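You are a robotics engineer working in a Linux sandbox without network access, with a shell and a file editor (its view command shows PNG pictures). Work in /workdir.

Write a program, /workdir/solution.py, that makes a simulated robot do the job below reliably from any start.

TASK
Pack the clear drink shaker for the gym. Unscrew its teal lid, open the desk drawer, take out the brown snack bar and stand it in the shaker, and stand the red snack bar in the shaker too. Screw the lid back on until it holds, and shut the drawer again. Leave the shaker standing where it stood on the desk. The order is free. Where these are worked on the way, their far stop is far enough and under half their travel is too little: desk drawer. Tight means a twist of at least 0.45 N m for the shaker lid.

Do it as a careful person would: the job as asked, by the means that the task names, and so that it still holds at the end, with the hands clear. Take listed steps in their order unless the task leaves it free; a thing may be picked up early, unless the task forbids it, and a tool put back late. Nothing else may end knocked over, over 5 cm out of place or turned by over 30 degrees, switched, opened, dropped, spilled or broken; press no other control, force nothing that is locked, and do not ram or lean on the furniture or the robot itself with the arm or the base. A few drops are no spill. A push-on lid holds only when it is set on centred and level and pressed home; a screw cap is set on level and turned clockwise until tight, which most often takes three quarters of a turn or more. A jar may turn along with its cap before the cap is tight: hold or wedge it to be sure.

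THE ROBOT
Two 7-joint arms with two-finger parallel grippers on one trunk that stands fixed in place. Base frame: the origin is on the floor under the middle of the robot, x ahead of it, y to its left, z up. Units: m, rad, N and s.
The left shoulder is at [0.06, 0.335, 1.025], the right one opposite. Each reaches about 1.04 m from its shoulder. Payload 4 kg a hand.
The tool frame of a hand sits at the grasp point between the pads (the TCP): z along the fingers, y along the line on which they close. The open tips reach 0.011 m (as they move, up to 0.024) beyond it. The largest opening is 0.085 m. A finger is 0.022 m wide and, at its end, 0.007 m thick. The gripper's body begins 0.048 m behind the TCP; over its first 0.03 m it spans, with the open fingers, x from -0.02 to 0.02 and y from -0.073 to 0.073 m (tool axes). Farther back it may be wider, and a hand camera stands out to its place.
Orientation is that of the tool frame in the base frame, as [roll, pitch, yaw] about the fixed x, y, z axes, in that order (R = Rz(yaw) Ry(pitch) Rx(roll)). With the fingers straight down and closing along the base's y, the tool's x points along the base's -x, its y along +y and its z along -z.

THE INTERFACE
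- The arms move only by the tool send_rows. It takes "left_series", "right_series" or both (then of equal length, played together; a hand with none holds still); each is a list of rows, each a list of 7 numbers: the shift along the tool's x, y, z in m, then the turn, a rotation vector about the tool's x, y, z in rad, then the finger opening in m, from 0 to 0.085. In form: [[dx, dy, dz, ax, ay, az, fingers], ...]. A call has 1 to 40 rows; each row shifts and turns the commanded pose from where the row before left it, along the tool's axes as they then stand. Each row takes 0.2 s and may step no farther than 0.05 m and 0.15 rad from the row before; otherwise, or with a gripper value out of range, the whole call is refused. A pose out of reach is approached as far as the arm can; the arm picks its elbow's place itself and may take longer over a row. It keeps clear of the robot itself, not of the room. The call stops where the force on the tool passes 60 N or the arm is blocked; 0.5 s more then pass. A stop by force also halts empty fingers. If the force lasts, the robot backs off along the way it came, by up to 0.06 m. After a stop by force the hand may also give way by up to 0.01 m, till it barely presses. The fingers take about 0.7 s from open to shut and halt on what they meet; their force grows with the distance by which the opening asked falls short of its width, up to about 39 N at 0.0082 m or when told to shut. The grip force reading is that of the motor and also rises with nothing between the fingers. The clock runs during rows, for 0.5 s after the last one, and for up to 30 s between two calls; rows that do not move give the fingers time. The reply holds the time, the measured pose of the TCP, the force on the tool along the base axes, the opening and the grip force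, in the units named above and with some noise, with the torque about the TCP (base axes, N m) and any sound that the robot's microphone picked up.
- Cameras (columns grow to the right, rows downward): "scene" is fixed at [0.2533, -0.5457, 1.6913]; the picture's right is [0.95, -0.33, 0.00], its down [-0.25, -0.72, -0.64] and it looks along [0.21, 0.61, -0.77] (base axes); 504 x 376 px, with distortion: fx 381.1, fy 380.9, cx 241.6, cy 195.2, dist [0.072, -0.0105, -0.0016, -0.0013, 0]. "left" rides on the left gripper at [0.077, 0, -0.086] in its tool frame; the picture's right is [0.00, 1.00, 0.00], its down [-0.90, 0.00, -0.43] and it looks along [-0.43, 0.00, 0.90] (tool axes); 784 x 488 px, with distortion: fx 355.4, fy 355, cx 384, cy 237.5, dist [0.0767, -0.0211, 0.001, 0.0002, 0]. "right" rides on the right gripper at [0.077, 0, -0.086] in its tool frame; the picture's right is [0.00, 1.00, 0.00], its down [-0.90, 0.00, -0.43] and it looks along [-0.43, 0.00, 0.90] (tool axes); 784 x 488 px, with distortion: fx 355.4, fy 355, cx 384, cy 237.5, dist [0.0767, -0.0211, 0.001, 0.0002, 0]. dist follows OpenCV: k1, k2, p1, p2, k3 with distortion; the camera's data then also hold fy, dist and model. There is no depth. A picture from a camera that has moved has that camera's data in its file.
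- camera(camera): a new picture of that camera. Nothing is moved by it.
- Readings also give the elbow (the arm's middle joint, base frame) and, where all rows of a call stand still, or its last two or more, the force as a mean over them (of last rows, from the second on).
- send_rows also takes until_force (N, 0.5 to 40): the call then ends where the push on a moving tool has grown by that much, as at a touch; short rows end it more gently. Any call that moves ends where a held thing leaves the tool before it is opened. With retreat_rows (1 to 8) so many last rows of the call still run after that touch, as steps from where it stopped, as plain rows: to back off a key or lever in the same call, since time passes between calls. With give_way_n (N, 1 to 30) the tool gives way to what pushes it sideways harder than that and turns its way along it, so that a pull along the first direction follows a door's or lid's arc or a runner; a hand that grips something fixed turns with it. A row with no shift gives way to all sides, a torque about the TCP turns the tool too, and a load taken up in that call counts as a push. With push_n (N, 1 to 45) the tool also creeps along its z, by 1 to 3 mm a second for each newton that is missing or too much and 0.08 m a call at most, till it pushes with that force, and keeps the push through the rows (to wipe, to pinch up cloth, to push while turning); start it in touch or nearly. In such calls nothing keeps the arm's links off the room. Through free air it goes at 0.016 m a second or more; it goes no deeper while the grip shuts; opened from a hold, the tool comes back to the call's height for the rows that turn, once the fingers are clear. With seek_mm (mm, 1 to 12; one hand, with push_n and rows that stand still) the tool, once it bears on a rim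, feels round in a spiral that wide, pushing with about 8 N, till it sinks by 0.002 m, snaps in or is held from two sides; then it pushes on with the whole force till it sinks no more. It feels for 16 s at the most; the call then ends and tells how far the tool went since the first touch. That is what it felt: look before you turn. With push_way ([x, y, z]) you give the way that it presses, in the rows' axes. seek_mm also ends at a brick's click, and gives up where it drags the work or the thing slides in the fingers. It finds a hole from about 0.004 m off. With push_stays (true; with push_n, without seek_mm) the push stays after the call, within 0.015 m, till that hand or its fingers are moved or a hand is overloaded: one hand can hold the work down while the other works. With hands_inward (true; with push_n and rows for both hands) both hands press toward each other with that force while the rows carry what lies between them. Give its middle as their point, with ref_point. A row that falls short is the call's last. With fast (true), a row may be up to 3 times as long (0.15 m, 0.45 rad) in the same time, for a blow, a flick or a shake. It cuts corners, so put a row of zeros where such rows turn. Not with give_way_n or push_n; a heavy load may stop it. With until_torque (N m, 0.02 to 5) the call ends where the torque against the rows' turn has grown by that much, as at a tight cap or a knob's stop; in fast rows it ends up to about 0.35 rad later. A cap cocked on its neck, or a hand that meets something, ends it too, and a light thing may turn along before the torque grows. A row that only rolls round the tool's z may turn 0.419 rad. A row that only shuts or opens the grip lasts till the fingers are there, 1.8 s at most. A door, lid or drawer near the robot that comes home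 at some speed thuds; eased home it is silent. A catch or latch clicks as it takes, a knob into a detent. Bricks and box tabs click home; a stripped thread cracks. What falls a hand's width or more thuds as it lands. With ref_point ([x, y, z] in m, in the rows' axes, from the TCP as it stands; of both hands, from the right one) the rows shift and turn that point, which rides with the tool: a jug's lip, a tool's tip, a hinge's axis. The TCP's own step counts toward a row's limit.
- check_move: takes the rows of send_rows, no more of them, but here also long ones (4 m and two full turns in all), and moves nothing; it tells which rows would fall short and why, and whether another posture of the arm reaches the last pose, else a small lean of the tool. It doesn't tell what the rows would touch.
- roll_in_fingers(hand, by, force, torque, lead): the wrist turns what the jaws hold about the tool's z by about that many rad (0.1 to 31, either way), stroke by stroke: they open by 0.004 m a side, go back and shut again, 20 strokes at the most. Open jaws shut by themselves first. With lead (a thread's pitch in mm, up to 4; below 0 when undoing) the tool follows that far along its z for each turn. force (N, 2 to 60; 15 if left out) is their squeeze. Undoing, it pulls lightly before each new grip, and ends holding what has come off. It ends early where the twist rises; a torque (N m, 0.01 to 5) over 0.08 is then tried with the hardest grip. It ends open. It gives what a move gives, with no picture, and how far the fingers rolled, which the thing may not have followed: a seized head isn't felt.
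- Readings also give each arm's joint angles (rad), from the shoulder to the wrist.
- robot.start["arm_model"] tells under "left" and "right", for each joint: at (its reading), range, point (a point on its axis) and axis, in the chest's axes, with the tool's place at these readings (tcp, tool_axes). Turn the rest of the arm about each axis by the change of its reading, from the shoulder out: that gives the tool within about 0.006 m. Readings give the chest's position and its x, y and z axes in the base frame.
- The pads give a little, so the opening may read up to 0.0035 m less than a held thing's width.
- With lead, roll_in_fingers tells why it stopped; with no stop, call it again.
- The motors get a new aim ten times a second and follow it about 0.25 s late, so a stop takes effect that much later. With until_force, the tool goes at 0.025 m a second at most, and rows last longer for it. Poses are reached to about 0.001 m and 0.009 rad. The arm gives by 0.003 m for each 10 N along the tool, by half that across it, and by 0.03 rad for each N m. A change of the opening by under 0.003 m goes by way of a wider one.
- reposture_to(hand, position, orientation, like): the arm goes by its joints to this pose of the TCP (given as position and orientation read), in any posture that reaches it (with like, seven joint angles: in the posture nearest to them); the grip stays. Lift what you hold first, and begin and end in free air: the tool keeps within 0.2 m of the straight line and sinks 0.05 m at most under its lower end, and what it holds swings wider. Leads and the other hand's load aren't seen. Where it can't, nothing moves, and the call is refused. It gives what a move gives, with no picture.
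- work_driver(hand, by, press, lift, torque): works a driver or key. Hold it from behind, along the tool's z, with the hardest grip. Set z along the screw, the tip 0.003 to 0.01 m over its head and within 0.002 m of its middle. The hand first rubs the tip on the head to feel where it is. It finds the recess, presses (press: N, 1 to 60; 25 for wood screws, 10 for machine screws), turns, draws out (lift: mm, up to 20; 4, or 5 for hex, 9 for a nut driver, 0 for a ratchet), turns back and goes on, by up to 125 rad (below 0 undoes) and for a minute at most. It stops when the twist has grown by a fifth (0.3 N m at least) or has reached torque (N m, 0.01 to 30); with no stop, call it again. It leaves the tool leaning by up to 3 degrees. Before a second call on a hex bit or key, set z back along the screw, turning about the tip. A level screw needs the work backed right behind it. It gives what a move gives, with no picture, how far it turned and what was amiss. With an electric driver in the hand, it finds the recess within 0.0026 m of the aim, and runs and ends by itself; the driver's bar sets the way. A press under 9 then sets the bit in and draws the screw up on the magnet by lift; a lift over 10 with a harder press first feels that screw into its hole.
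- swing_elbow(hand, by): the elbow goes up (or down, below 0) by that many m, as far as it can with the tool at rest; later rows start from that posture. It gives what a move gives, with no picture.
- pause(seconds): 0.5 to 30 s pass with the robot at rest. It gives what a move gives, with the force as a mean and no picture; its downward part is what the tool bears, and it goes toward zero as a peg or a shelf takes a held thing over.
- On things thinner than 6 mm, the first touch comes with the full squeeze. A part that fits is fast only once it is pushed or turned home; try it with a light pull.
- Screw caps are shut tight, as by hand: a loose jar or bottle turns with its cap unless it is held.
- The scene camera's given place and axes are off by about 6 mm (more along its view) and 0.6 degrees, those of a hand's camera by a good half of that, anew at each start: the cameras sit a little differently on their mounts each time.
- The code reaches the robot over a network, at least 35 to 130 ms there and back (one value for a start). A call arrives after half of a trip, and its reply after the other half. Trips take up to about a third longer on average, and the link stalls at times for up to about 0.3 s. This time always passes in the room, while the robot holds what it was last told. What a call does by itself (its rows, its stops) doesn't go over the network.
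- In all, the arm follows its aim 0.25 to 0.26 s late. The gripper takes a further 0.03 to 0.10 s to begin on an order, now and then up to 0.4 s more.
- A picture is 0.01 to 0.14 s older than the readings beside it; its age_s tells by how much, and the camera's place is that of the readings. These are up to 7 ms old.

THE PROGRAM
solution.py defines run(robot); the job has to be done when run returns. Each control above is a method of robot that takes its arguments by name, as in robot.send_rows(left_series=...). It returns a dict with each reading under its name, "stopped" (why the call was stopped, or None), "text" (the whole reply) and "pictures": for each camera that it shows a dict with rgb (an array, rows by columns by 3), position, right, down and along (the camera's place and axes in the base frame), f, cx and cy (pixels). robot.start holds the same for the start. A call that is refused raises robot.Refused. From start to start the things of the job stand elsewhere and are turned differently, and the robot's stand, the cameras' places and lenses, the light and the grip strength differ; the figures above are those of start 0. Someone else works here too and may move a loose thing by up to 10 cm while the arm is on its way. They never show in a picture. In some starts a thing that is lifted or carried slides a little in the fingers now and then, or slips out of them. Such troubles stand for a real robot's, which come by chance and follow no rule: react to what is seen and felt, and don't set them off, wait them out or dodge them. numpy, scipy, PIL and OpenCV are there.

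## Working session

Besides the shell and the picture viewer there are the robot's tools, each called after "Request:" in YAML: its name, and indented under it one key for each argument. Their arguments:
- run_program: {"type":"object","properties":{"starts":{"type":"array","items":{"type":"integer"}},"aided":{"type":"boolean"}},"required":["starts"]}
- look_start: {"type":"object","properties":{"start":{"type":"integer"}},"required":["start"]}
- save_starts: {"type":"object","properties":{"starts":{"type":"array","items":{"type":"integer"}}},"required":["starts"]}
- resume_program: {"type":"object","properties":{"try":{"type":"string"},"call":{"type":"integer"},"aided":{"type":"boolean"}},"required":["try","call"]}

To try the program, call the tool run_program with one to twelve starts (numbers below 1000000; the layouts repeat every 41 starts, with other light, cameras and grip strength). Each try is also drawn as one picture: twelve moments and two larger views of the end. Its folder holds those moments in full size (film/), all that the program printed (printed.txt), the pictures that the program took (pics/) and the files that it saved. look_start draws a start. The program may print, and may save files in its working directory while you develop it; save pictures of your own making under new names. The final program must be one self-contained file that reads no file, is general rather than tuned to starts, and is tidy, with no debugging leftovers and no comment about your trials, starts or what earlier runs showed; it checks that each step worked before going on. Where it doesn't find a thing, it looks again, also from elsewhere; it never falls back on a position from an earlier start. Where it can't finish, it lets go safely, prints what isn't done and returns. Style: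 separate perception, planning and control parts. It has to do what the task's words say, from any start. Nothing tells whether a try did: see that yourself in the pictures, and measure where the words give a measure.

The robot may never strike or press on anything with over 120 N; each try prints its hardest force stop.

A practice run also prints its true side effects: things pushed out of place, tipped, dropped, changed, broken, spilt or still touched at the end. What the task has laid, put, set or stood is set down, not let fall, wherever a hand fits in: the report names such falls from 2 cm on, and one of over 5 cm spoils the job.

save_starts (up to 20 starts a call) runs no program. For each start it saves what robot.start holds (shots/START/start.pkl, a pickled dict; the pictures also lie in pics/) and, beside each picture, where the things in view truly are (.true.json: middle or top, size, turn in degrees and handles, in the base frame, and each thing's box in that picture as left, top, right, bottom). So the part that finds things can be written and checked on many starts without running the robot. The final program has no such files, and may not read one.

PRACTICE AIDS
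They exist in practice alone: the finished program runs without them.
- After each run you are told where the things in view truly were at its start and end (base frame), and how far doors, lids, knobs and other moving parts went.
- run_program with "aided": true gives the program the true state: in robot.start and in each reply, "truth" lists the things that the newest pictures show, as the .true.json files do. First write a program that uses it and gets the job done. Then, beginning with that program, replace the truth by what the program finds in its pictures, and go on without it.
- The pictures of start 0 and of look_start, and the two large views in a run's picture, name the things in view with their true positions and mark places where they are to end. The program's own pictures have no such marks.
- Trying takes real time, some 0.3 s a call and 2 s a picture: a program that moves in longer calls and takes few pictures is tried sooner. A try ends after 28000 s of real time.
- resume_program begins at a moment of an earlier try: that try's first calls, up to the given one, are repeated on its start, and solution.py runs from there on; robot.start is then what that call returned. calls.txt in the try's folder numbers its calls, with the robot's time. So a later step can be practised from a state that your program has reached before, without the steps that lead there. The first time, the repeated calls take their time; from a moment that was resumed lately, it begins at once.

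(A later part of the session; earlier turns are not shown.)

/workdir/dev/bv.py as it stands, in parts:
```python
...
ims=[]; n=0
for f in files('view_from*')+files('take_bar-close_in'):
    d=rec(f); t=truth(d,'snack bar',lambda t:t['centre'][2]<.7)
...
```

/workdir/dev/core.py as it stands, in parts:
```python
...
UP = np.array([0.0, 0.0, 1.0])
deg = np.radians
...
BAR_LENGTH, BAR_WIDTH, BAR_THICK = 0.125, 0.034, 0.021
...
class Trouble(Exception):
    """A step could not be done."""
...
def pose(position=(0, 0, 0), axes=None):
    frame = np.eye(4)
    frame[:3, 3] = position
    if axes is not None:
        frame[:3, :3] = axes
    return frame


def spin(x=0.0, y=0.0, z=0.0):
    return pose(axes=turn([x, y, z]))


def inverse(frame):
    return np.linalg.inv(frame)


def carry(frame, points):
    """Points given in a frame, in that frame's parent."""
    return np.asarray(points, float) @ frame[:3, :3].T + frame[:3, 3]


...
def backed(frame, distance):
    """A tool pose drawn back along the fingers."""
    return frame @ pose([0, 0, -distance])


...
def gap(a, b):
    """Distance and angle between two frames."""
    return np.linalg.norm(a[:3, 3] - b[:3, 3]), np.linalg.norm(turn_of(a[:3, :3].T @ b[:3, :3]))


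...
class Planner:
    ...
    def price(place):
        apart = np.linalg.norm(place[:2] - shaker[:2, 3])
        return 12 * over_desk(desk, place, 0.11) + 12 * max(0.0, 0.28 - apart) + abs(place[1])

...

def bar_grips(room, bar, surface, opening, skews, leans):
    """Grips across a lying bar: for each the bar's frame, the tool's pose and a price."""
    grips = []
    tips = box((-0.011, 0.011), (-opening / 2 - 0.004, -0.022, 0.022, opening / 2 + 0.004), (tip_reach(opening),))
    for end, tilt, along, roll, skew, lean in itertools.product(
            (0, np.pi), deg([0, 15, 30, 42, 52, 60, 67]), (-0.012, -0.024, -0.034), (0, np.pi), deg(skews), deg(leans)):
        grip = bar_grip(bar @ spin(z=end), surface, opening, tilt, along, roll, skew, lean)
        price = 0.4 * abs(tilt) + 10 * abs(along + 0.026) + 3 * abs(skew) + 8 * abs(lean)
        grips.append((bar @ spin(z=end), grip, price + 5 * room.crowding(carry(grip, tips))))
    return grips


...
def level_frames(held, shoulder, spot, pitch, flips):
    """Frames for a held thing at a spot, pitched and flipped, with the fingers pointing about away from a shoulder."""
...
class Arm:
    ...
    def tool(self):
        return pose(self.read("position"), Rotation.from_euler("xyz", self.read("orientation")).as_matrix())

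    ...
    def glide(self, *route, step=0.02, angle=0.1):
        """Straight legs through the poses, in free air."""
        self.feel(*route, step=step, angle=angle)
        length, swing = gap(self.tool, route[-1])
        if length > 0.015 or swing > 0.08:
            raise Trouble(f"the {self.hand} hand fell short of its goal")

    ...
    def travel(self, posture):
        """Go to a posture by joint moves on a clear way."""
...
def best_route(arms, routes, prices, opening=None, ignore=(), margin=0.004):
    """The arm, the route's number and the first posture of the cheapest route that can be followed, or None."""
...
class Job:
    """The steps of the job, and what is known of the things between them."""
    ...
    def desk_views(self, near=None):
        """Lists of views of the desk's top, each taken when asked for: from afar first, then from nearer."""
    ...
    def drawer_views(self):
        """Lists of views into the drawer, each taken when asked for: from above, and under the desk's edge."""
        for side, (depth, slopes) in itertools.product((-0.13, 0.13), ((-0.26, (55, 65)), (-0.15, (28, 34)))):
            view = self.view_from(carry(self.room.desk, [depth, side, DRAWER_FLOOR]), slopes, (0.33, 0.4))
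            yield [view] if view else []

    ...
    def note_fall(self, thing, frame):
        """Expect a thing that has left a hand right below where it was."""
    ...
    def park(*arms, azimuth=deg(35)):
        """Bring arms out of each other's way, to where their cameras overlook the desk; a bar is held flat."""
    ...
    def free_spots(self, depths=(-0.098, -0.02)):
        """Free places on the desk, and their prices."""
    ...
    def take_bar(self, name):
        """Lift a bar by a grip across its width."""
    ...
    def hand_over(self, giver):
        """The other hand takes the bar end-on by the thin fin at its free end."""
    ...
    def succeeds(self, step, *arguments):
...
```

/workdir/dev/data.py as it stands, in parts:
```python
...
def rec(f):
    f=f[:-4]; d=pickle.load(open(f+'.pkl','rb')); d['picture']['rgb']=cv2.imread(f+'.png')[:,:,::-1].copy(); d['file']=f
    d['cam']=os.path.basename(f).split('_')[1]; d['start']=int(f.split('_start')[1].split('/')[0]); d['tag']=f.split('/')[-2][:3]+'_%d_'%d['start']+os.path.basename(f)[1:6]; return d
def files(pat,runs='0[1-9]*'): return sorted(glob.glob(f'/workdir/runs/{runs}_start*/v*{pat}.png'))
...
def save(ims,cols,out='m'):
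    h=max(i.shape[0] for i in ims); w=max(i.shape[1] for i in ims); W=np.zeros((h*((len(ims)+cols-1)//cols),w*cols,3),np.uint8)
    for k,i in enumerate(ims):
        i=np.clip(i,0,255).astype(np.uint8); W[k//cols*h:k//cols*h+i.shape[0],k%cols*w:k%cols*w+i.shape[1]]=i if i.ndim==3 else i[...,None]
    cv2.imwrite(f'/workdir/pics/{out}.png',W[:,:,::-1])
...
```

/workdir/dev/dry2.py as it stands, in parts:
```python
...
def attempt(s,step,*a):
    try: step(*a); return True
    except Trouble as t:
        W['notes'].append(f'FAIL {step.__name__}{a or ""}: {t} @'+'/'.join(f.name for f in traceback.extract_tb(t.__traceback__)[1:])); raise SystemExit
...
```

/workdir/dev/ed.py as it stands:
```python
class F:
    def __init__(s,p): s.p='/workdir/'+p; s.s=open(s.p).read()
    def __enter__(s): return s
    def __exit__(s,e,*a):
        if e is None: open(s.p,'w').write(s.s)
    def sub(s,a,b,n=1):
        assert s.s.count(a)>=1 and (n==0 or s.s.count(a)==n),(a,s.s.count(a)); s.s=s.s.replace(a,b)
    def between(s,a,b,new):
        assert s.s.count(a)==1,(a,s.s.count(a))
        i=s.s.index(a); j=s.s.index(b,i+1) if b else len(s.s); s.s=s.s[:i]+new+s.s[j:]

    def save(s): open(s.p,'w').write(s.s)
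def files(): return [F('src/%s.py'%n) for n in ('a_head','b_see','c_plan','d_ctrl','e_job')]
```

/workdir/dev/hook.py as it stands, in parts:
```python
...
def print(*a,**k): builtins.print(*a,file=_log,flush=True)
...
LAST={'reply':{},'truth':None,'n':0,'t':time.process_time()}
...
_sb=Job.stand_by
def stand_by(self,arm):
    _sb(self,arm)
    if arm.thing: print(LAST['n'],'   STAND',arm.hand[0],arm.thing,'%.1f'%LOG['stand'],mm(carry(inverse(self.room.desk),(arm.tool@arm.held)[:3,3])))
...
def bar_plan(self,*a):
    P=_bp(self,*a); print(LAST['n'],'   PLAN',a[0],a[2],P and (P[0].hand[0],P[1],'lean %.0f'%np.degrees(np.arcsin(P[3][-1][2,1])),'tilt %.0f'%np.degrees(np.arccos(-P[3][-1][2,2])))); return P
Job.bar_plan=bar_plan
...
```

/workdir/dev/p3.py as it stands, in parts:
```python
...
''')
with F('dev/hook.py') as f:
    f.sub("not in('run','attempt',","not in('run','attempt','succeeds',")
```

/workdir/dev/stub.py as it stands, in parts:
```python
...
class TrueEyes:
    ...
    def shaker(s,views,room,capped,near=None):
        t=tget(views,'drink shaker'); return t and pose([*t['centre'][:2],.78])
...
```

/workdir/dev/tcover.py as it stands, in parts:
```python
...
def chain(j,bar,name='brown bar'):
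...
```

View /workdir/pics/m.png

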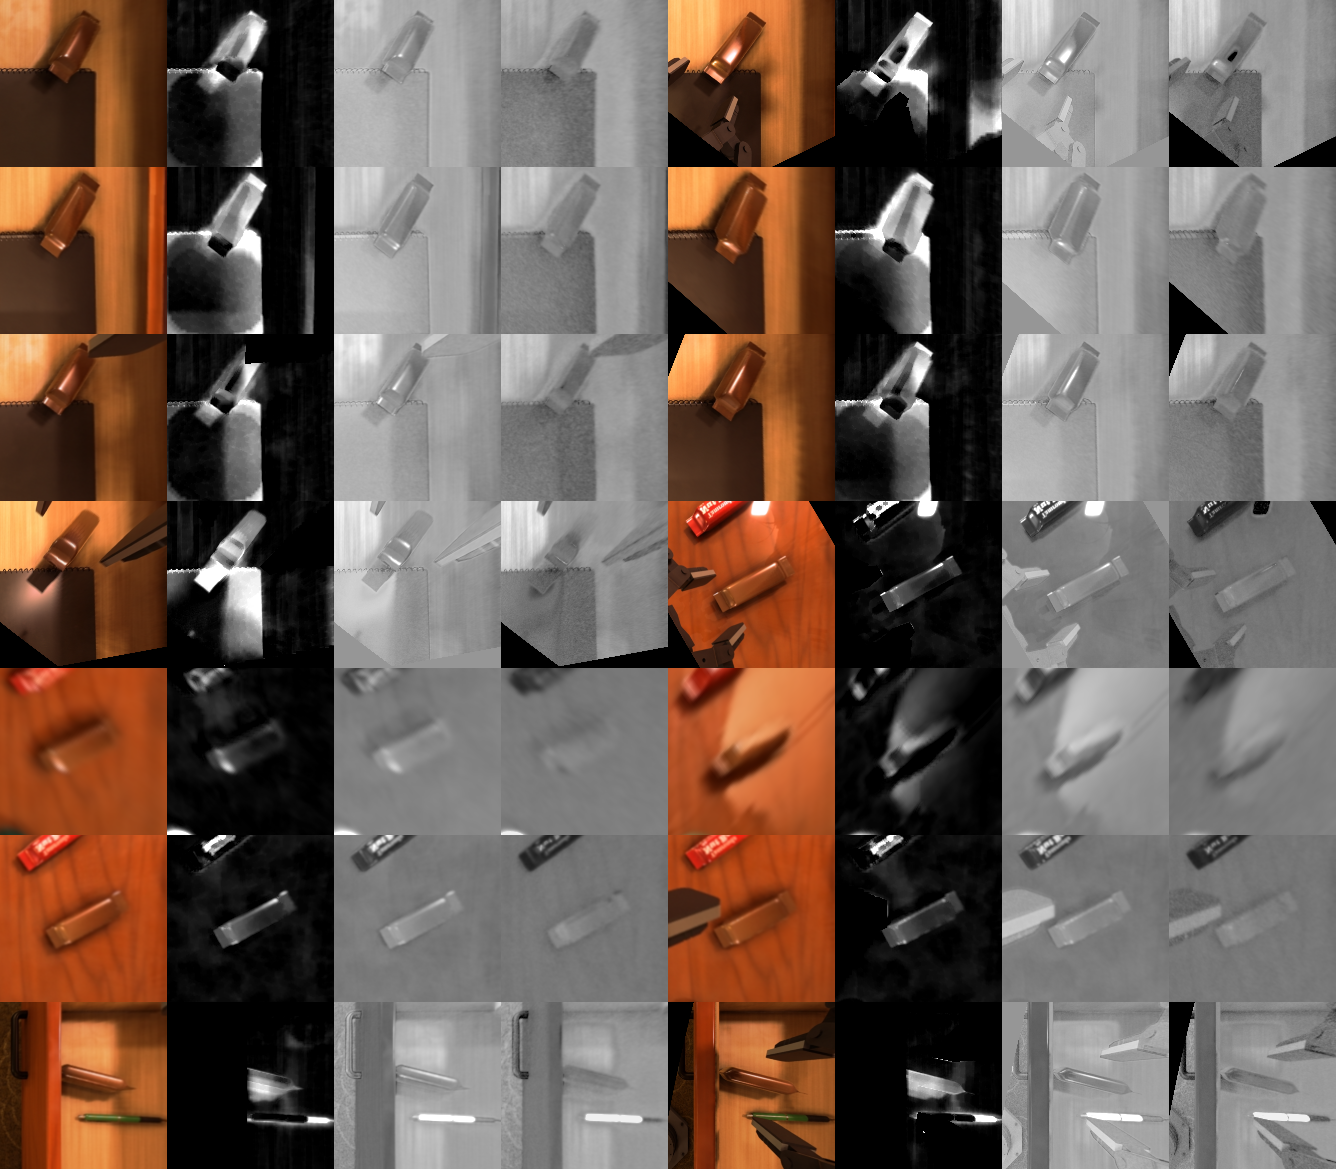

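```bash
cd /workdir/dev && python3 - <<'E'
from data import *
d=rec(files('take_bar-close_in','043')[-1]); print(d['truth'])
from ed import *
a,b,c,d,e=files()
c.sub('''def bar_grips(room, bar, surface, opening, skews, leans):
    """Grips across a lying bar: for each the bar's frame, the tool's pose and a price."""''','''def bar_grips(room, bar, surface, opening, skews, leans, blocked):
    """Grips across a lying bar: for each the bar's frame, the tool's pose and a price, higher near blocked grips."""''')
c.sub('''        grips.append((bar @ spin(z=end), grip, price''','''        price += 0.6 * sum(np.less(gap(grip, other), (0.025, 0.5)).sum() for other in blocked)
        grips.append((bar @ spin(z=end), grip, price''')
c.save()
h=F('dev/hook.py')
h.sub('''def stand_by(self,arm):
    _sb(self,arm)''','''def stand_by(self,arm,*a):
    _sb(self,arm,*a)''')
h.sub("a[0],a[2],P and","a[0],len(a[2]),P and"); h.save()
E
cat > x12.py <<'E'

_fb=find_bar
def true_bar(name,surface):
    c=[t for t in LAST['truth'] or [] if t['name']=='snack bar' and abs(t['centre'][2]-surface-.015)<.03]
    o=LAST['job'].bars.get('red bar' if name=='brown bar' else 'brown bar')
    c=[t for t in c if o is None or np.linalg.norm(o[:3,3]-t['centre'])>.035]
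    return c[0] if c else None
def find_bar(views,room,name,surface,near=None,lenient=False):
    F=_fb(views,room,name,surface,near,lenient); t=true_bar(name,surface)
    if t: LAST['down']=t['tilt']>90
    if not LAST.get('cheat'): return F
    if t is None: return None
    T=pose([*t['centre'][:2],surface+BAR_THICK/2])@spin(z=deg(t['yaw']))
    if near is not None and T[:3,0]@near[:3,0]<0: T=T@spin(z=np.pi)
    return T
def drop(j,name,place,down,rng):
    giver=j.take_bar(name); was=LAST['down']; held=giver.held; rel=giver.release; z=[]
    def release(*a): z.append((giver.tool@held)[:3,2]); rel(*a)
    giver.release=release
    try: arm=j.hand_over(giver)
    finally: del giver.release
    j_flip=(z[0]@(arm.tool@arm.held)[:3,2]<0)^was^down
    j.park(arm.other); LAST['cheat']=True
    if place=='desk':
        spots,prices=j.free_spots((-.05,.02)); spots=spots+.075*UP; prices=prices+2*rng.random(len(prices))
    else:
        spots=np.array([LAST['book']+[*rng.normal(0,.025,2),.09] for _ in range(6)]); prices=np.zeros(6)
    frames=[];pr=[]
    for s,p in zip(spots,prices):
        for pitch in (-.3,-.6,-.9):
            f=level_frames(arm.held,arm.chain.shoulder,s,pitch,(np.pi*j_flip,)); frames+=f; pr+=list(p-2*pitch+rng.random(len(f)))
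    ch=best_route([arm],(np.array(frames)@inverse(arm.held))[:,None],pr)
    if ch is None: raise Trouble('no drop place')
    arm.travel(ch[2]); F=arm.tool@arm.held; arm.release(.04); arm.glide(backed(arm.command,.04)); j.note_fall(name,F)
    for v in (j.desk_views(j.bars[name]) if place=='desk' else j.drawer_views()):
        t=true_bar(name,.78) or true_bar(name,.646)
        if t: last=t; LAST['lastt']=t
    print('DROPPED',name,place,down,{k:LAST['lastt'][k] for k in('centre','tilt','yaw')})
def run(robot):
  try:
    j=Job(robot); j.attempt(j.survey); j.attempt(j.open_drawer); seed=int(1e4*j.shaker[0,3]); rng=np.random.default_rng(seed)
    LAST['book']=carry(j.room.desk,[.005-j.room.pulled,.14,.658])
    for name,place,down in [('brown bar','desk',True),('brown bar','book',True),('brown bar','desk',seed%3>0),('red bar','book',True) if seed%2 else ('brown bar','book',False)]:
        print('== drop',name,place,down)
        for _ in range(2):
            if j.succeeds(drop,j,name,place,down,rng): break
            j.succeeds(j.let_go)
        else: return
    j.succeeds(j.take_bar,name)
  except Exception: print(traceback.format_exc())
E
cd .. && ./build x12 && cd dev && python3 dry2.py 3
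```

```text
[{'name': 'drink shaker', 'centre': [0.739, 0.103, 0.864], 'size': [0.082, 0.082, 0.168], 'yaw': -134.0, 'tilt': 0, 'foot_top_z': [0.78, 0.948]}, {'name': 'desk drawer', 'centre': [0.591, -0.033, 0.661], 'handles': [[0.637, -0.332, 0.66]], 'moves': 'slides', 'axis': [-0.71, -0.71, 0.0], 'now': 0.3, 'shut_open': [0.0, 0.3]}, {'name': 'snack bar', 'centre': [0.727, -0.226, 0.656], 'size': [0.125, 0.034, 0.021], 'yaw': -7.0, 'tilt': 0, 'foot_top_z': [0.646, 0.667]}, {'name': 'snack bar', 'centre': [0.739, 0.104, 0.838], 'size': [0.125, 0.034, 0.021], 'yaw': 93.0, 'tilt': 121, 'foot_top_z': [0.779, 0.897]}, {'name': 'pen', 'centre': [0.725, -0.095, 0.651], 'size': [0.142, 0.012, 0.01], 'yaw': 55.0, 'tilt': 0, 'foot_top_z': [0.646, 0.656]}, {'name': 'shaker lid', 'centre': [0.577, 0.375, 0.79], 'size': [0.076, 0.075, 0.02], 'yaw': 143.0, 'tilt': 0, 'foot_top_z': [0.78, 0.8]}]
3 326 17s ker:155/66/0 lid:45/36/0 bar:165/21/0 ho[-0.05 -0.12] ho[-0.07 -0.13]
```

Request:
run_program:
  starts: [287,290,296,297,300,301,305,307]
  aided: true

```text
start 287: the program ran to its end; ended at 858 s after 454 calls; force stops 0; side effects: snack bar is still touched; picture: runs/054_start287/film.png
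truly, at the start (base frame, m): drink shaker middle [0.837, 0.203, 0.864], turned 36.0 degrees; desk drawer middle [0.795, 0.059, 0.661], slid to 0.0 (shut 0.0, open 0.3); snack bar middle [0.667, 0.094, 0.79], turned 70.0 degrees
truly, at the end (base frame, m): drink shaker middle [0.837, 0.203, 0.864], turned 36.0 degrees; desk drawer middle [0.495, 0.059, 0.661], slid to 0.3 (shut 0.0, open 0.3); snack bar middle [0.747, -0.183, 0.79], turned -27.0 degrees; snack bar middle [0.516, 0.154, 0.851], turned 91.0 degrees; notebook middle [0.5, 0.201, 0.652], turned 90.0 degrees; shaker lid middle [0.837, 0.203, 0.941], turned 36.0 degrees; pen middle [0.48, -0.212, 0.651], turned 10.0 degrees
truly, parts that move: desk drawer slides from 0 (shut) to 300 (open) mm: 0 at the start, 0 to 300 on the way, 300 at the end; laptop lid turns from 0 (shut) to 125 (open) degrees: -0 at the start, -0 to -0 on the way, -0 at the end; desk lamp switch slides from 0 (shut) to 4 (open) mm: -0 at the start, -0 to -0 on the way, -0 at the end

start 290: the program ran to its end; ended at 757 s after 398 calls; force stops 0; side effects: snack bar is still touched; picture: runs/054_start290/film.png
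truly, at the start (base frame, m): drink shaker middle [0.559, 0.229, 0.864], turned 19.0 degrees; desk drawer middle [0.732, 0.179, 0.661], slid to 0.0 (shut 0.0, open 0.3); snack bar middle [0.78, 0.245, 0.79], turned 20.0 degrees; shaker lid middle [0.559, 0.229, 0.941], turned 19.0 degrees
truly, at the end (base frame, m): drink shaker middle [0.559, 0.229, 0.864], turned 19.0 degrees; desk drawer middle [0.52, -0.033, 0.661], slid to 0.3 (shut 0.0, open 0.3); snack bar middle [0.903, 0.025, 0.79], turned 22.0 degrees; snack bar middle [0.399, 0.124, 0.852], turned -52.0 degrees; shaker lid middle [0.559, 0.229, 0.941], turned 19.0 degrees; notebook middle [0.424, 0.071, 0.652], turned 135.0 degrees; pen middle [0.682, -0.067, 0.651], turned 55.0 degrees
truly, parts that move: desk drawer slides from 0 (shut) to 300 (open) mm: 0 at the start, 0 to 300 on the way, 300 at the end; laptop lid turns from 0 (shut) to 125 (open) degrees: -0 at the start, -0 to -0 on the way, -0 at the end

start 296: the program ran to its end; ended at 746 s after 386 calls; force stops 0; side effects: snack bar is still touched; picture: runs/054_start296/film.png
truly, at the start (base frame, m): drink shaker middle [0.854, -0.093, 0.864], turned -124.0 degrees; desk drawer middle [0.845, 0.059, 0.661], slid to 0.0 (shut 0.0, open 0.3); snack bar middle [0.924, 0.071, 0.79], turned 9.0 degrees
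truly, at the end (base frame, m): drink shaker middle [0.854, -0.093, 0.864], turned -124.0 degrees; desk drawer middle [0.545, 0.059, 0.661], slid to 0.3 (shut 0.0, open 0.3); snack bar middle [0.864, -0.293, 0.79], turned -136.0 degrees; snack bar middle [0.532, 0.214, 0.854], turned -77.0 degrees; notebook middle [0.55, 0.2, 0.652], turned 90.0 degrees; pen middle [0.646, -0.08, 0.651], turned 10.0 degrees; shaker lid middle [0.854, -0.093, 0.941], turned -124.0 degrees
truly, parts that move: desk drawer slides from 0 (shut) to 300 (open) mm: 0 at the start, 0 to 300 on the way, 300 at the end; laptop lid turns from 0 (shut) to 125 (open) degrees: -0 at the start, -0 to -0 on the way, -0 at the end; desk lamp switch slides from 0 (shut) to 4 (open) mm: -0 at the start, -0 to -0 on the way, -0 at the end

start 297: the program ran to its end; ended at 564 s after 259 calls; force stops 0; side effects: none; picture: runs/054_start297/film.png
truly, at the start (base frame, m): drink shaker middle [0.694, 0.389, 0.864], turned -121.0 degrees; desk drawer middle [0.662, 0.25, 0.661], slid to 0.0 (shut 0.0, open 0.3); snack bar middle [0.841, 0.192, 0.79], turned -15.0 degrees
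truly, at the end (base frame, m): drink shaker middle [0.694, 0.389, 0.864], turned -121.0 degrees; desk drawer middle [0.504, 0.092, 0.661], slid to 0.2236 (shut 0.0, open 0.3); snack bar middle [0.597, -0.15, 0.656], turned -41.0 degrees; snack bar middle [0.841, 0.192, 0.79], turned -15.0 degrees; shaker lid middle [0.694, 0.389, 0.941], turned -121.0 degrees
truly, parts that move: desk drawer slides from 0 (shut) to 300 (open) mm: 0 at the start, 0 to 223.8 on the way, 223.6 at the end; laptop lid turns from 0 (shut) to 125 (open) degrees: -0 at the start, -0 to -0 on the way, -0 at the end

start 300: the program ran to its end; ended at 749 s after 399 calls; force stops 0; side effects: snack bar is still touched; picture: runs/054_start300/film.png
truly, at the start (base frame, m): drink shaker middle [0.647, 0.298, 0.864], turned 9.0 degrees; desk drawer middle [0.745, 0.009, 0.661], slid to 0.0 (shut 0.0, open 0.3); snack bar middle [0.87, -0.229, 0.79], turned 17.0 degrees; shaker lid middle [0.647, 0.298, 0.941], turned 9.0 degrees
truly, at the end (base frame, m): drink shaker middle [0.647, 0.298, 0.864], turned 9.0 degrees; desk drawer middle [0.445, 0.009, 0.661], slid to 0.3 (shut 0.0, open 0.3); snack bar middle [0.42, 0.156, 0.853], turned 82.0 degrees; snack bar middle [0.87, -0.229, 0.79], turned 17.0 degrees; notebook middle [0.451, 0.15, 0.652], turned 90.0 degrees; shaker lid middle [0.647, 0.298, 0.941], turned 9.0 degrees
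truly, parts that move: desk drawer slides from 0 (shut) to 300 (open) mm: 0 at the start, 0 to 300 on the way, 300 at the end; laptop lid turns from 0 (shut) to 125 (open) degrees: -0 at the start, -0 to -0 on the way, -0 at the end; desk lamp switch slides from 0 (shut) to 4 (open) mm: -0 at the start, -0 to -0 on the way, -0 at the end

start 301: the program ran to its end; ended at 777 s after 394 calls; force stops 0; side effects: snack bar is still touched; picture: runs/054_start301/film.png
truly, at the start (base frame, m): drink shaker middle [0.972, 0.185, 0.864], turned 34.0 degrees; desk drawer middle [0.945, 0.109, 0.661], slid to 0.0 (shut 0.0, open 0.3); snack bar middle [0.837, -0.073, 0.79], turned 141.0 degrees
truly, at the end (base frame, m): drink shaker middle [0.972, 0.185, 0.864], turned 34.0 degrees; desk drawer middle [0.645, 0.109, 0.661], slid to 0.3 (shut 0.0, open 0.3); snack bar middle [0.953, -0.318, 0.79], turned 41.0 degrees; snack bar middle [0.648, 0.194, 0.852], turned 81.0 degrees; notebook middle [0.651, 0.252, 0.652], turned 90.0 degrees; pen middle [0.748, -0.03, 0.651], turned 10.0 degrees; shaker lid middle [0.972, 0.185, 0.941], turned 34.0 degrees
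truly, parts that move: desk drawer slides from 0 (shut) to 300 (open) mm: 0 at the start, 0 to 300 on the way, 300 at the end; laptop lid turns from 0 (shut) to 125 (open) degrees: -0 at the start, -0 to -0 on the way, -0 at the end; desk lamp switch slides from 0 (shut) to 4 (open) mm: -0 at the start, -0 to -0 on the way, -0 at the end

start 305: the program ran to its end; ended at 765 s after 391 calls; force stops 0; side effects: snack bar is still touched; picture: runs/054_start305/film.png
truly, at the start (base frame, m): drink shaker middle [0.795, 0.15, 0.864], turned -89.0 degrees; desk drawer middle [0.845, 0.009, 0.661], slid to 0.0 (shut 0.0, open 0.3); snack bar middle [0.995, 0.073, 0.79], turned -83.0 degrees; shaker lid middle [0.795, 0.15, 0.941], turned -89.0 degrees
truly, at the end (base frame, m): drink shaker middle [0.795, 0.15, 0.864], turned -89.0 degrees; desk drawer middle [0.545, 0.009, 0.661], slid to 0.3 (shut 0.0, open 0.3); snack bar middle [0.536, 0.168, 0.853], turned -63.0 degrees; snack bar middle [0.995, 0.073, 0.79], turned -83.0 degrees; notebook middle [0.55, 0.15, 0.652], turned 90.0 degrees; shaker lid middle [0.795, 0.15, 0.941], turned -89.0 degrees; pen middle [0.717, -0.13, 0.651], turned 10.0 degrees
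truly, parts that move: desk drawer slides from 0 (shut) to 300 (open) mm: 0 at the start, 0 to 300 on the way, 300 at the end; laptop lid turns from 0 (shut) to 125 (open) degrees: -0 at the start, -0 to -0 on the way, -0 at the end; desk lamp switch slides from 0 (shut) to 4 (open) mm: -0 at the start, -0 to -0 on the way, -0 at the end

start 307: the program ran to its end; ended at 909 s after 437 calls; force stops 0; side effects: snack bar is still touched; picture: runs/054_start307/film.png
truly, at the start (base frame, m): drink shaker middle [0.506, 0.764, 0.864], turned 84.0 degrees; desk drawer middle [0.591, 0.603, 0.661], slid to 0.0 (shut 0.0, open 0.3); snack bar middle [0.7, 0.697, 0.79], turned 133.0 degrees; shaker lid middle [0.506, 0.764, 0.941], turned 84.0 degrees
truly, at the end (base frame, m): drink shaker middle [0.506, 0.764, 0.864], turned 84.0 degrees; desk drawer middle [0.417, 0.43, 0.661], slid to 0.2454 (shut 0.0, open 0.3); snack bar middle [0.326, 0.488, 0.844], turned 76.0 degrees; snack bar middle [0.7, 0.697, 0.79], turned 133.0 degrees; notebook middle [0.321, 0.534, 0.652], turned 135.0 degrees; shaker lid middle [0.506, 0.764, 0.941], turned 84.0 degrees; pen middle [0.483, 0.299, 0.651], turned 55.0 degrees
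truly, parts that move: desk drawer slides from 0 (shut) to 300 (open) mm: 0 at the start, 0 to 245.6 on the way, 245.4 at the end; laptop lid turns from 0 (shut) to 125 (open) degrees: -0 at the start, -0 to -0 on the way, -0 at the end
```

```bash
cd /workdir && for s in 287 290 296 297 300 301 305 307; do echo "# $s"; grep -h -e DROPPED -e Trouble -e Traceback -e Error -e '!!' -e 'grip_bar.*row' -e 'MOVED drink' runs/054_start$s/log.txt | sed "s/'centre': //;s/'tilt': //;s/'yaw': //;s/ F \[.*\] Mz//" | cut -c1-130; done; grep -h "cpu" runs/054*/log.txt | awk '{print $4}' | sort | uniq -c
```

```text
# 287
   !! from right [-0.05  0.9  -0.58  1.16 -1.68 -0.36 -0.83] to [-0.03  0.91 -0.39  1.06 -1.34  0.2  -1.05] other 0.592 room 0.054
100 !! hand_over/meet reposture_to was refused: it found no way there; nothing moved | 
122 !! hand_over the brown bar left the right hand | 
Trouble: the brown bar left the right hand.
DROPPED brown bar desk True {[0.809, -0.229, 0.79], 178, -78.0}
DROPPED brown bar book True {[0.509, 0.233, 0.669], 178, -129.0}
274 r take_bar/grip_bar (491.8 212.7 680.5) -0.01 w 58.0 row 11 (right): F
296 l take_bar/grip_bar (494.7 215.5 681.2) 0.01 w 58.0 row 11 (left): F
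DROPPED brown bar desk False {[0.747, -0.183, 0.79], 0, -27.0}
DROPPED red bar book True {[0.515, 0.164, 0.669], 179, 91.0}
429 l take_bar/grip_bar (515.3 193.0 680.6) 0.01 w 58.1 row 10 (left): F
447 r take_bar/grip_bar (515.5 141.4 681.2) -0.01 w 58.2 row 11 (right): F
# 290
62 !! grip_bar/lift_bar the brown bar left the left hand | stopped in row 4 (left hand): the held thing left the tool; the command
Trouble: the brown bar left the left hand.
DROPPED brown bar desk True {[0.988, -0.145, 0.79], 178, -25.0}
DROPPED brown bar book True {[0.409, 0.031, 0.669], 178, -180.0}
223 l take_bar/grip_bar (433.0 31.3 678.3) 0.06 w 58.0 row 11 (left): F
243 r take_bar/grip_bar (385.4 30.8 678.2) -0.01 w 58.3 row 11 (right): F
DROPPED brown bar desk True {[0.903, 0.025, 0.79], 178, 22.0}
DROPPED red bar book True {[0.398, 0.125, 0.669], 179, -52.0}
372 r take_bar/grip_bar (415.6 101.2 680.4) 0.01 w 58.3 row 10 (right): F
391 l take_bar/grip_bar (382.6 143.7 678.2) 0.01 w 58.4 row 11 (left): F
# 296
DROPPED brown bar desk True {[0.787, -0.354, 0.79], 178, -44.0}
DROPPED brown bar book True {[0.582, 0.192, 0.669], 178, 125.0}
199 l take_bar/grip_bar (568.2 212.1 678.3) 0.01 w 58.3 row 11 (left): F
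217 l take_bar/grip_bar (589.1 182.6 678.1) -0.04 w 58.4 row 11 (left): F
DROPPED brown bar desk False {[0.864, -0.293, 0.79], 0, -136.0}
DROPPED red bar book True {[0.532, 0.213, 0.669], 179, -77.0}
359 l take_bar/grip_bar (526.2 236.2 678.2) -0.05 w 58.0 row 11 (left): F
379 l take_bar/grip_bar (537.8 189.5 677.9) 0.01 w 58.3 row 11 (left): F
# 297
   !! from right [ 0.61  0.9   0.69  1.4   1.93 -0.96  2.24] to [ 0.62  0.97  0.77  1.35  1.7  -1.05  2.28] other 0.449 room 0.054
191 !! hand_over/meet the brown bar left the right hand | stopped (right hand): the held thing left the tool; the commanded pose i
Trouble: the brown bar left the right hand.
Trouble: no hand reaches the brown bar.
# 300
DROPPED brown bar desk True {[0.692, 0.065, 0.79], 178, 172.0}
DROPPED brown bar book True {[0.471, 0.099, 0.669], 178, 89.0}
203 l take_bar/grip_bar (471.1 123.3 678.3) -0.03 w 58.8 row 11 (left): F
220 r take_bar/grip_bar (471.8 70.3 678.4) -0.06 w 58.0 row 10 (right): F
   !! from right [ 0.17  0.96 -0.03  0.82 -0.6   1.24 -1.68] to [ 0.18  0.96 -0.    0.82 -0.62  1.24 -1.67] other 0.598 room 0.054
229 !! hand_over/meet the brown bar left the right hand | 
Trouble: the brown bar left the right hand.
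DROPPED brown bar desk False {[0.757, 0.066, 0.79], 0, 159.0}
DROPPED brown bar book False {[0.398, 0.136, 0.669], 0, 82.0}
371 l take_bar/grip_bar (417.1 132.8 678.3) -0.03 w 58.3 row 11 (left): F
392 l take_bar/grip_bar (422.9 179.2 678.4) -0.03 w 58.6 row 11 (left): F
# 301
DROPPED brown bar desk True {[0.896, -0.312, 0.79], 178, -179.0}
DROPPED brown bar book True {[0.68, 0.245, 0.669], 178, -49.0}
200 l take_bar/grip_bar (634.5 279.0 680.5) 0.01 w 58.0 row 10 (left): F
221 l take_bar/grip_bar (669.6 239.5 678.2) 0.03 w 58.3 row 11 (left): F
DROPPED brown bar desk True {[0.953, -0.318, 0.79], 178, 41.0}
DROPPED red bar book True {[0.648, 0.2, 0.669], 179, 81.0}
370 l take_bar/grip_bar (653.0 222.9 678.5) -0.01 w 57.8 row 11 (left): F
387 r take_bar/grip_bar (643.4 167.4 680.6) -0.01 w 58.5 row 11 (right): F
# 305
DROPPED brown bar desk True {[0.862, -0.235, 0.79], 178, 3.0}
DROPPED brown bar book True {[0.567, 0.149, 0.669], 178, -160.0}
204 l take_bar/grip_bar (556.0 144.3 678.4) -0.01 w 58.2 row 11 (left): F
229 l take_bar/grip_bar (589.8 157.1 678.4) 0.02 w 58.5 row 11 (left): F
DROPPED brown bar desk False {[0.79, -0.342, 0.79], 0, -136.0}
DROPPED brown bar book False {[0.537, 0.167, 0.669], 0, -63.0}
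365 l take_bar/grip_bar (552.0 136.3 678.2) -0.01 w 58.0 row 11 (left): F
384 l take_bar/grip_bar (532.6 177.8 678.1) -0.03 w 57.9 row 11 (left): F
# 307
DROPPED brown bar desk True {[0.87, 0.362, 0.79], 178, -140.0}
DROPPED brown bar book True {[0.263, 0.529, 0.669], 178, 125.0}
246 l take_bar/grip_bar (240.5 561.3 680.2) 0.00 w 57.9 row 10 (left): F
267 l take_bar/grip_bar (278.8 505.4 680.7) -0.02 w 58.1 row 11 (left): F
DROPPED brown bar desk False {[0.847, 0.259, 0.79], 0, -143.0}
DROPPED brown bar book False {[0.346, 0.494, 0.669], 0, 111.0}
409 l take_bar/grip_bar (360.3 456.0 680.5) 0.02 w 57.6 row 11 (left): F
      2 take_bar/drag_bar
```

```bash
cd /workdir && awk '$1+0>=50 && $1+0<=123' runs/054_start287/log.txt | cut -c1-170; echo; awk '$1+0>=150 && $1+0<=260' runs/054_start297/log.txt | cut -c1-170; echo;  awk '$1+0>=215 && $1+0<=230' runs/054_start300/log.txt | cut -c1-170
```

```text
51   see find_bar take_bar/locate_bar None [1.8  1.59] 
54   see find_bar take_bar/locate_bar None [1.93 1.92] 
57   see find_bar take_bar/locate_bar (-1.7 10.7 0.5) -0 deg [2.06 1.37] 
62    PLAN brown bar 0 ('l', 0.08, 'lean 0', 'tilt 52')
69   see find_bar take_bar/close_in (-6.2 -3.3 0.5) 2 deg ERR [2.49 1.83] 
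74    PLAN brown bar 0 ('r', 0.058, 'lean -13', 'tilt 20')
81   see find_bar take_bar/close_in (-11.3 -4.3 0.5) 1 deg ERR [2.33 1.84] 
83   see find_bar take_bar/close_in (-10.9 -3.7 0.5) -0 deg ERR [2.32 1.81] 
86 r take_bar/grip_bar (595.7 -184.0 678.0) F [0.5 0.1 0.5] Mz -0.02 w 33.2 
87    held r brown bar (-10.8 -2.2 3.6) tilt 1 grip_bar/lift_bar F [-1.  -0.7  0.3] [-0.2 -0.5 -0.8]
100 !! hand_over/meet reposture_to was refused: it found no way there; nothing moved | 
105    SLID r brown bar (-8.9 -1.9 7.7) tilt 19 hand_over/meet F [-0.3  0.5 -0.6] [-0.2 -0.5  0.4]
110 l hand_over (724.7 -48.2 957.8) F [-2.3  3.1  0.9] Mz -0.15 w 21.2 
110    SLID r brown bar (-10.5 -1.2 4.6) tilt 22 hand_over F [ 1.8 -2.2  1.5] [-2.3  3.1  0.9]
113 l hand_over (725.4 -44.7 960.9) F [-0.8  1.1 -0.8] Mz 0.01 w 20.7 
116 l hand_over (726.0 -39.7 962.7) F [0.1 0.9 0.4] Mz -0.02 w 21.2 
119 l hand_over (726.1 -35.8 963.7) F [ 0.3 -0.5  0.6] Mz 0.06 w 20.4 
122 !! hand_over the brown bar left the right hand | 
123 l let_go (725.3 -32.7 968.0) F [-1.  -0.1  0.3] Mz 0.06 w 23.9 row 2 (right): the held thing left the tool; the commanded pose is now
123    MOVED snack bar (-57.0 132.0 0.0) since 123 l send_rows let_go hand at 0.23

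150    PLAN brown bar 0 None
151 r take_bar/drag_bar (419.8 -479.8 1179.8) F [-0.4  0.2 -0.1] Mz 0.01 w 0.0 
156 r take_bar/drag_bar (720.2 -68.6 692.5) F [-0.1 -0.2  0.9] Mz -0.04 w 0.0 row 5 (right): F
163   see find_bar take_bar/locate_bar (-4.4 4.0 0.5) -5 deg [2.34 1.38] 
166    PLAN brown bar 0 ('r', 0.058, 'lean -13', 'tilt 20')
171   see find_bar take_bar/close_in (-0.4 3.1 0.5) -2 deg [2.72 1.7 ] 
174    PLAN brown bar 0 ('r', 0.058, 'lean -13', 'tilt 20')
179   see find_bar take_bar/close_in (-1.7 3.2 0.5) -2 deg [2.68 1.59] 
181   see find_bar take_bar/close_in (-0.9 2.9 0.5) -2 deg [2.68 1.6 ] 
184 r take_bar/grip_bar (687.9 -79.4 678.4) F [-0.1 -0.2  2.7] Mz 0.01 w 33.0 
185    held r brown bar (-1.3 -1.2 1.1) tilt 4 grip_bar/lift_bar F [ 0.   0.6 -0.8] [-0.1 -0.4  0. ]
188    SLID r brown bar (7.4 -1.8 18.1) tilt 28 lift_bar/withdraw F [-0.5  0.3 -1.5] [-0.6  0.2 -0.5]
189    SLID r brown bar (23.1 -1.3 29.6) tilt 53 lift_bar/withdraw F [ 0.2 -0.4 -0.4] [-0.8 -0.2 -1.2]
191 !! hand_over/meet the brown bar left the right hand | stopped (right hand): the held thing left the tool; the commanded pose is now the measured one
199   see find_bar take_bar/locate_bar None [1.34 1.23] 
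202   see find_bar take_bar/locate_bar None [1.14 1.09] 
205   see find_bar take_bar/locate_bar None [1.42 1.35] 
208   see find_bar take_bar/locate_bar None [1.58 1.15] 
213   see find_bar take_bar/locate_bar None [1.71 1.65] 
216   see find_bar take_bar/locate_bar None [] 
222   see find_bar take_bar/locate_bar None [1.68 1.28] 
231   see find_bar take_bar/locate_bar None [1.62 1.09] 
235   see find_bar take_bar/locate_bar None [1.67 1.57] 
235   see find_bar take_bar/locate_bar None [1.58 1.42] 
235   see find_bar take_bar/locate_bar (128.2 -427.2 0.5) 6 deg ERR [1.71 1.68] 
235    PLAN brown bar 0 ('l', 0.058, 'lean -0', 'tilt 30')
239   see find_bar take_bar/close_in None [1.6  1.07] 
244   see find_bar take_bar/locate_bar (95.4 -439.7 0.5) 10 deg ERR [1.74 1.68] 
244    PLAN brown bar 0 ('l', 0.058, 'lean -0', 'tilt 30')
248   see find_bar take_bar/close_in (-78.8 446.7 0.5) 12 deg ERR [1.66 1.31] 
250   see find_bar take_bar/close_in (-79.9 446.4 0.5) 12 deg ERR [1.68 1.63] 
253 l take_bar/grip_bar (743.2 644.1 807.9) F [-0.1  1.4  3.3] Mz 0.00 w 2.8 
259   see find_bar take_bar/locate_bar (-80.7 279.7 0.5) -3 deg ERR [1.72 1.67] 
259    PLAN brown bar 0 None

216   see find_bar take_bar/close_in (17.6 -27.4 -12.5) -67 deg ERR [1.71 1.39] 
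218   see find_bar take_bar/close_in None [1.57 1.45] 
220 r take_bar/grip_bar (471.8 70.3 678.4) F [ 0.5 -0.5  1. ] Mz -0.06 w 58.0 row 10 (right): F
222 r take_bar/grip_bar (470.5 69.6 682.0) F [-1.2 -1.1  2.3] Mz -0.02 w 33.9 
223    held r brown bar (-2.0 -0.2 -4.2) tilt 177 grip_bar/lift_bar F [-0.3 -0.6  0.1] [0.3 0.1 0.6]
229 !! hand_over/meet the brown bar left the right hand | 
230    MOVED snack bar (123.0 -203.0 0.0) since 230 r send_rows let_go hand at 0.29
```

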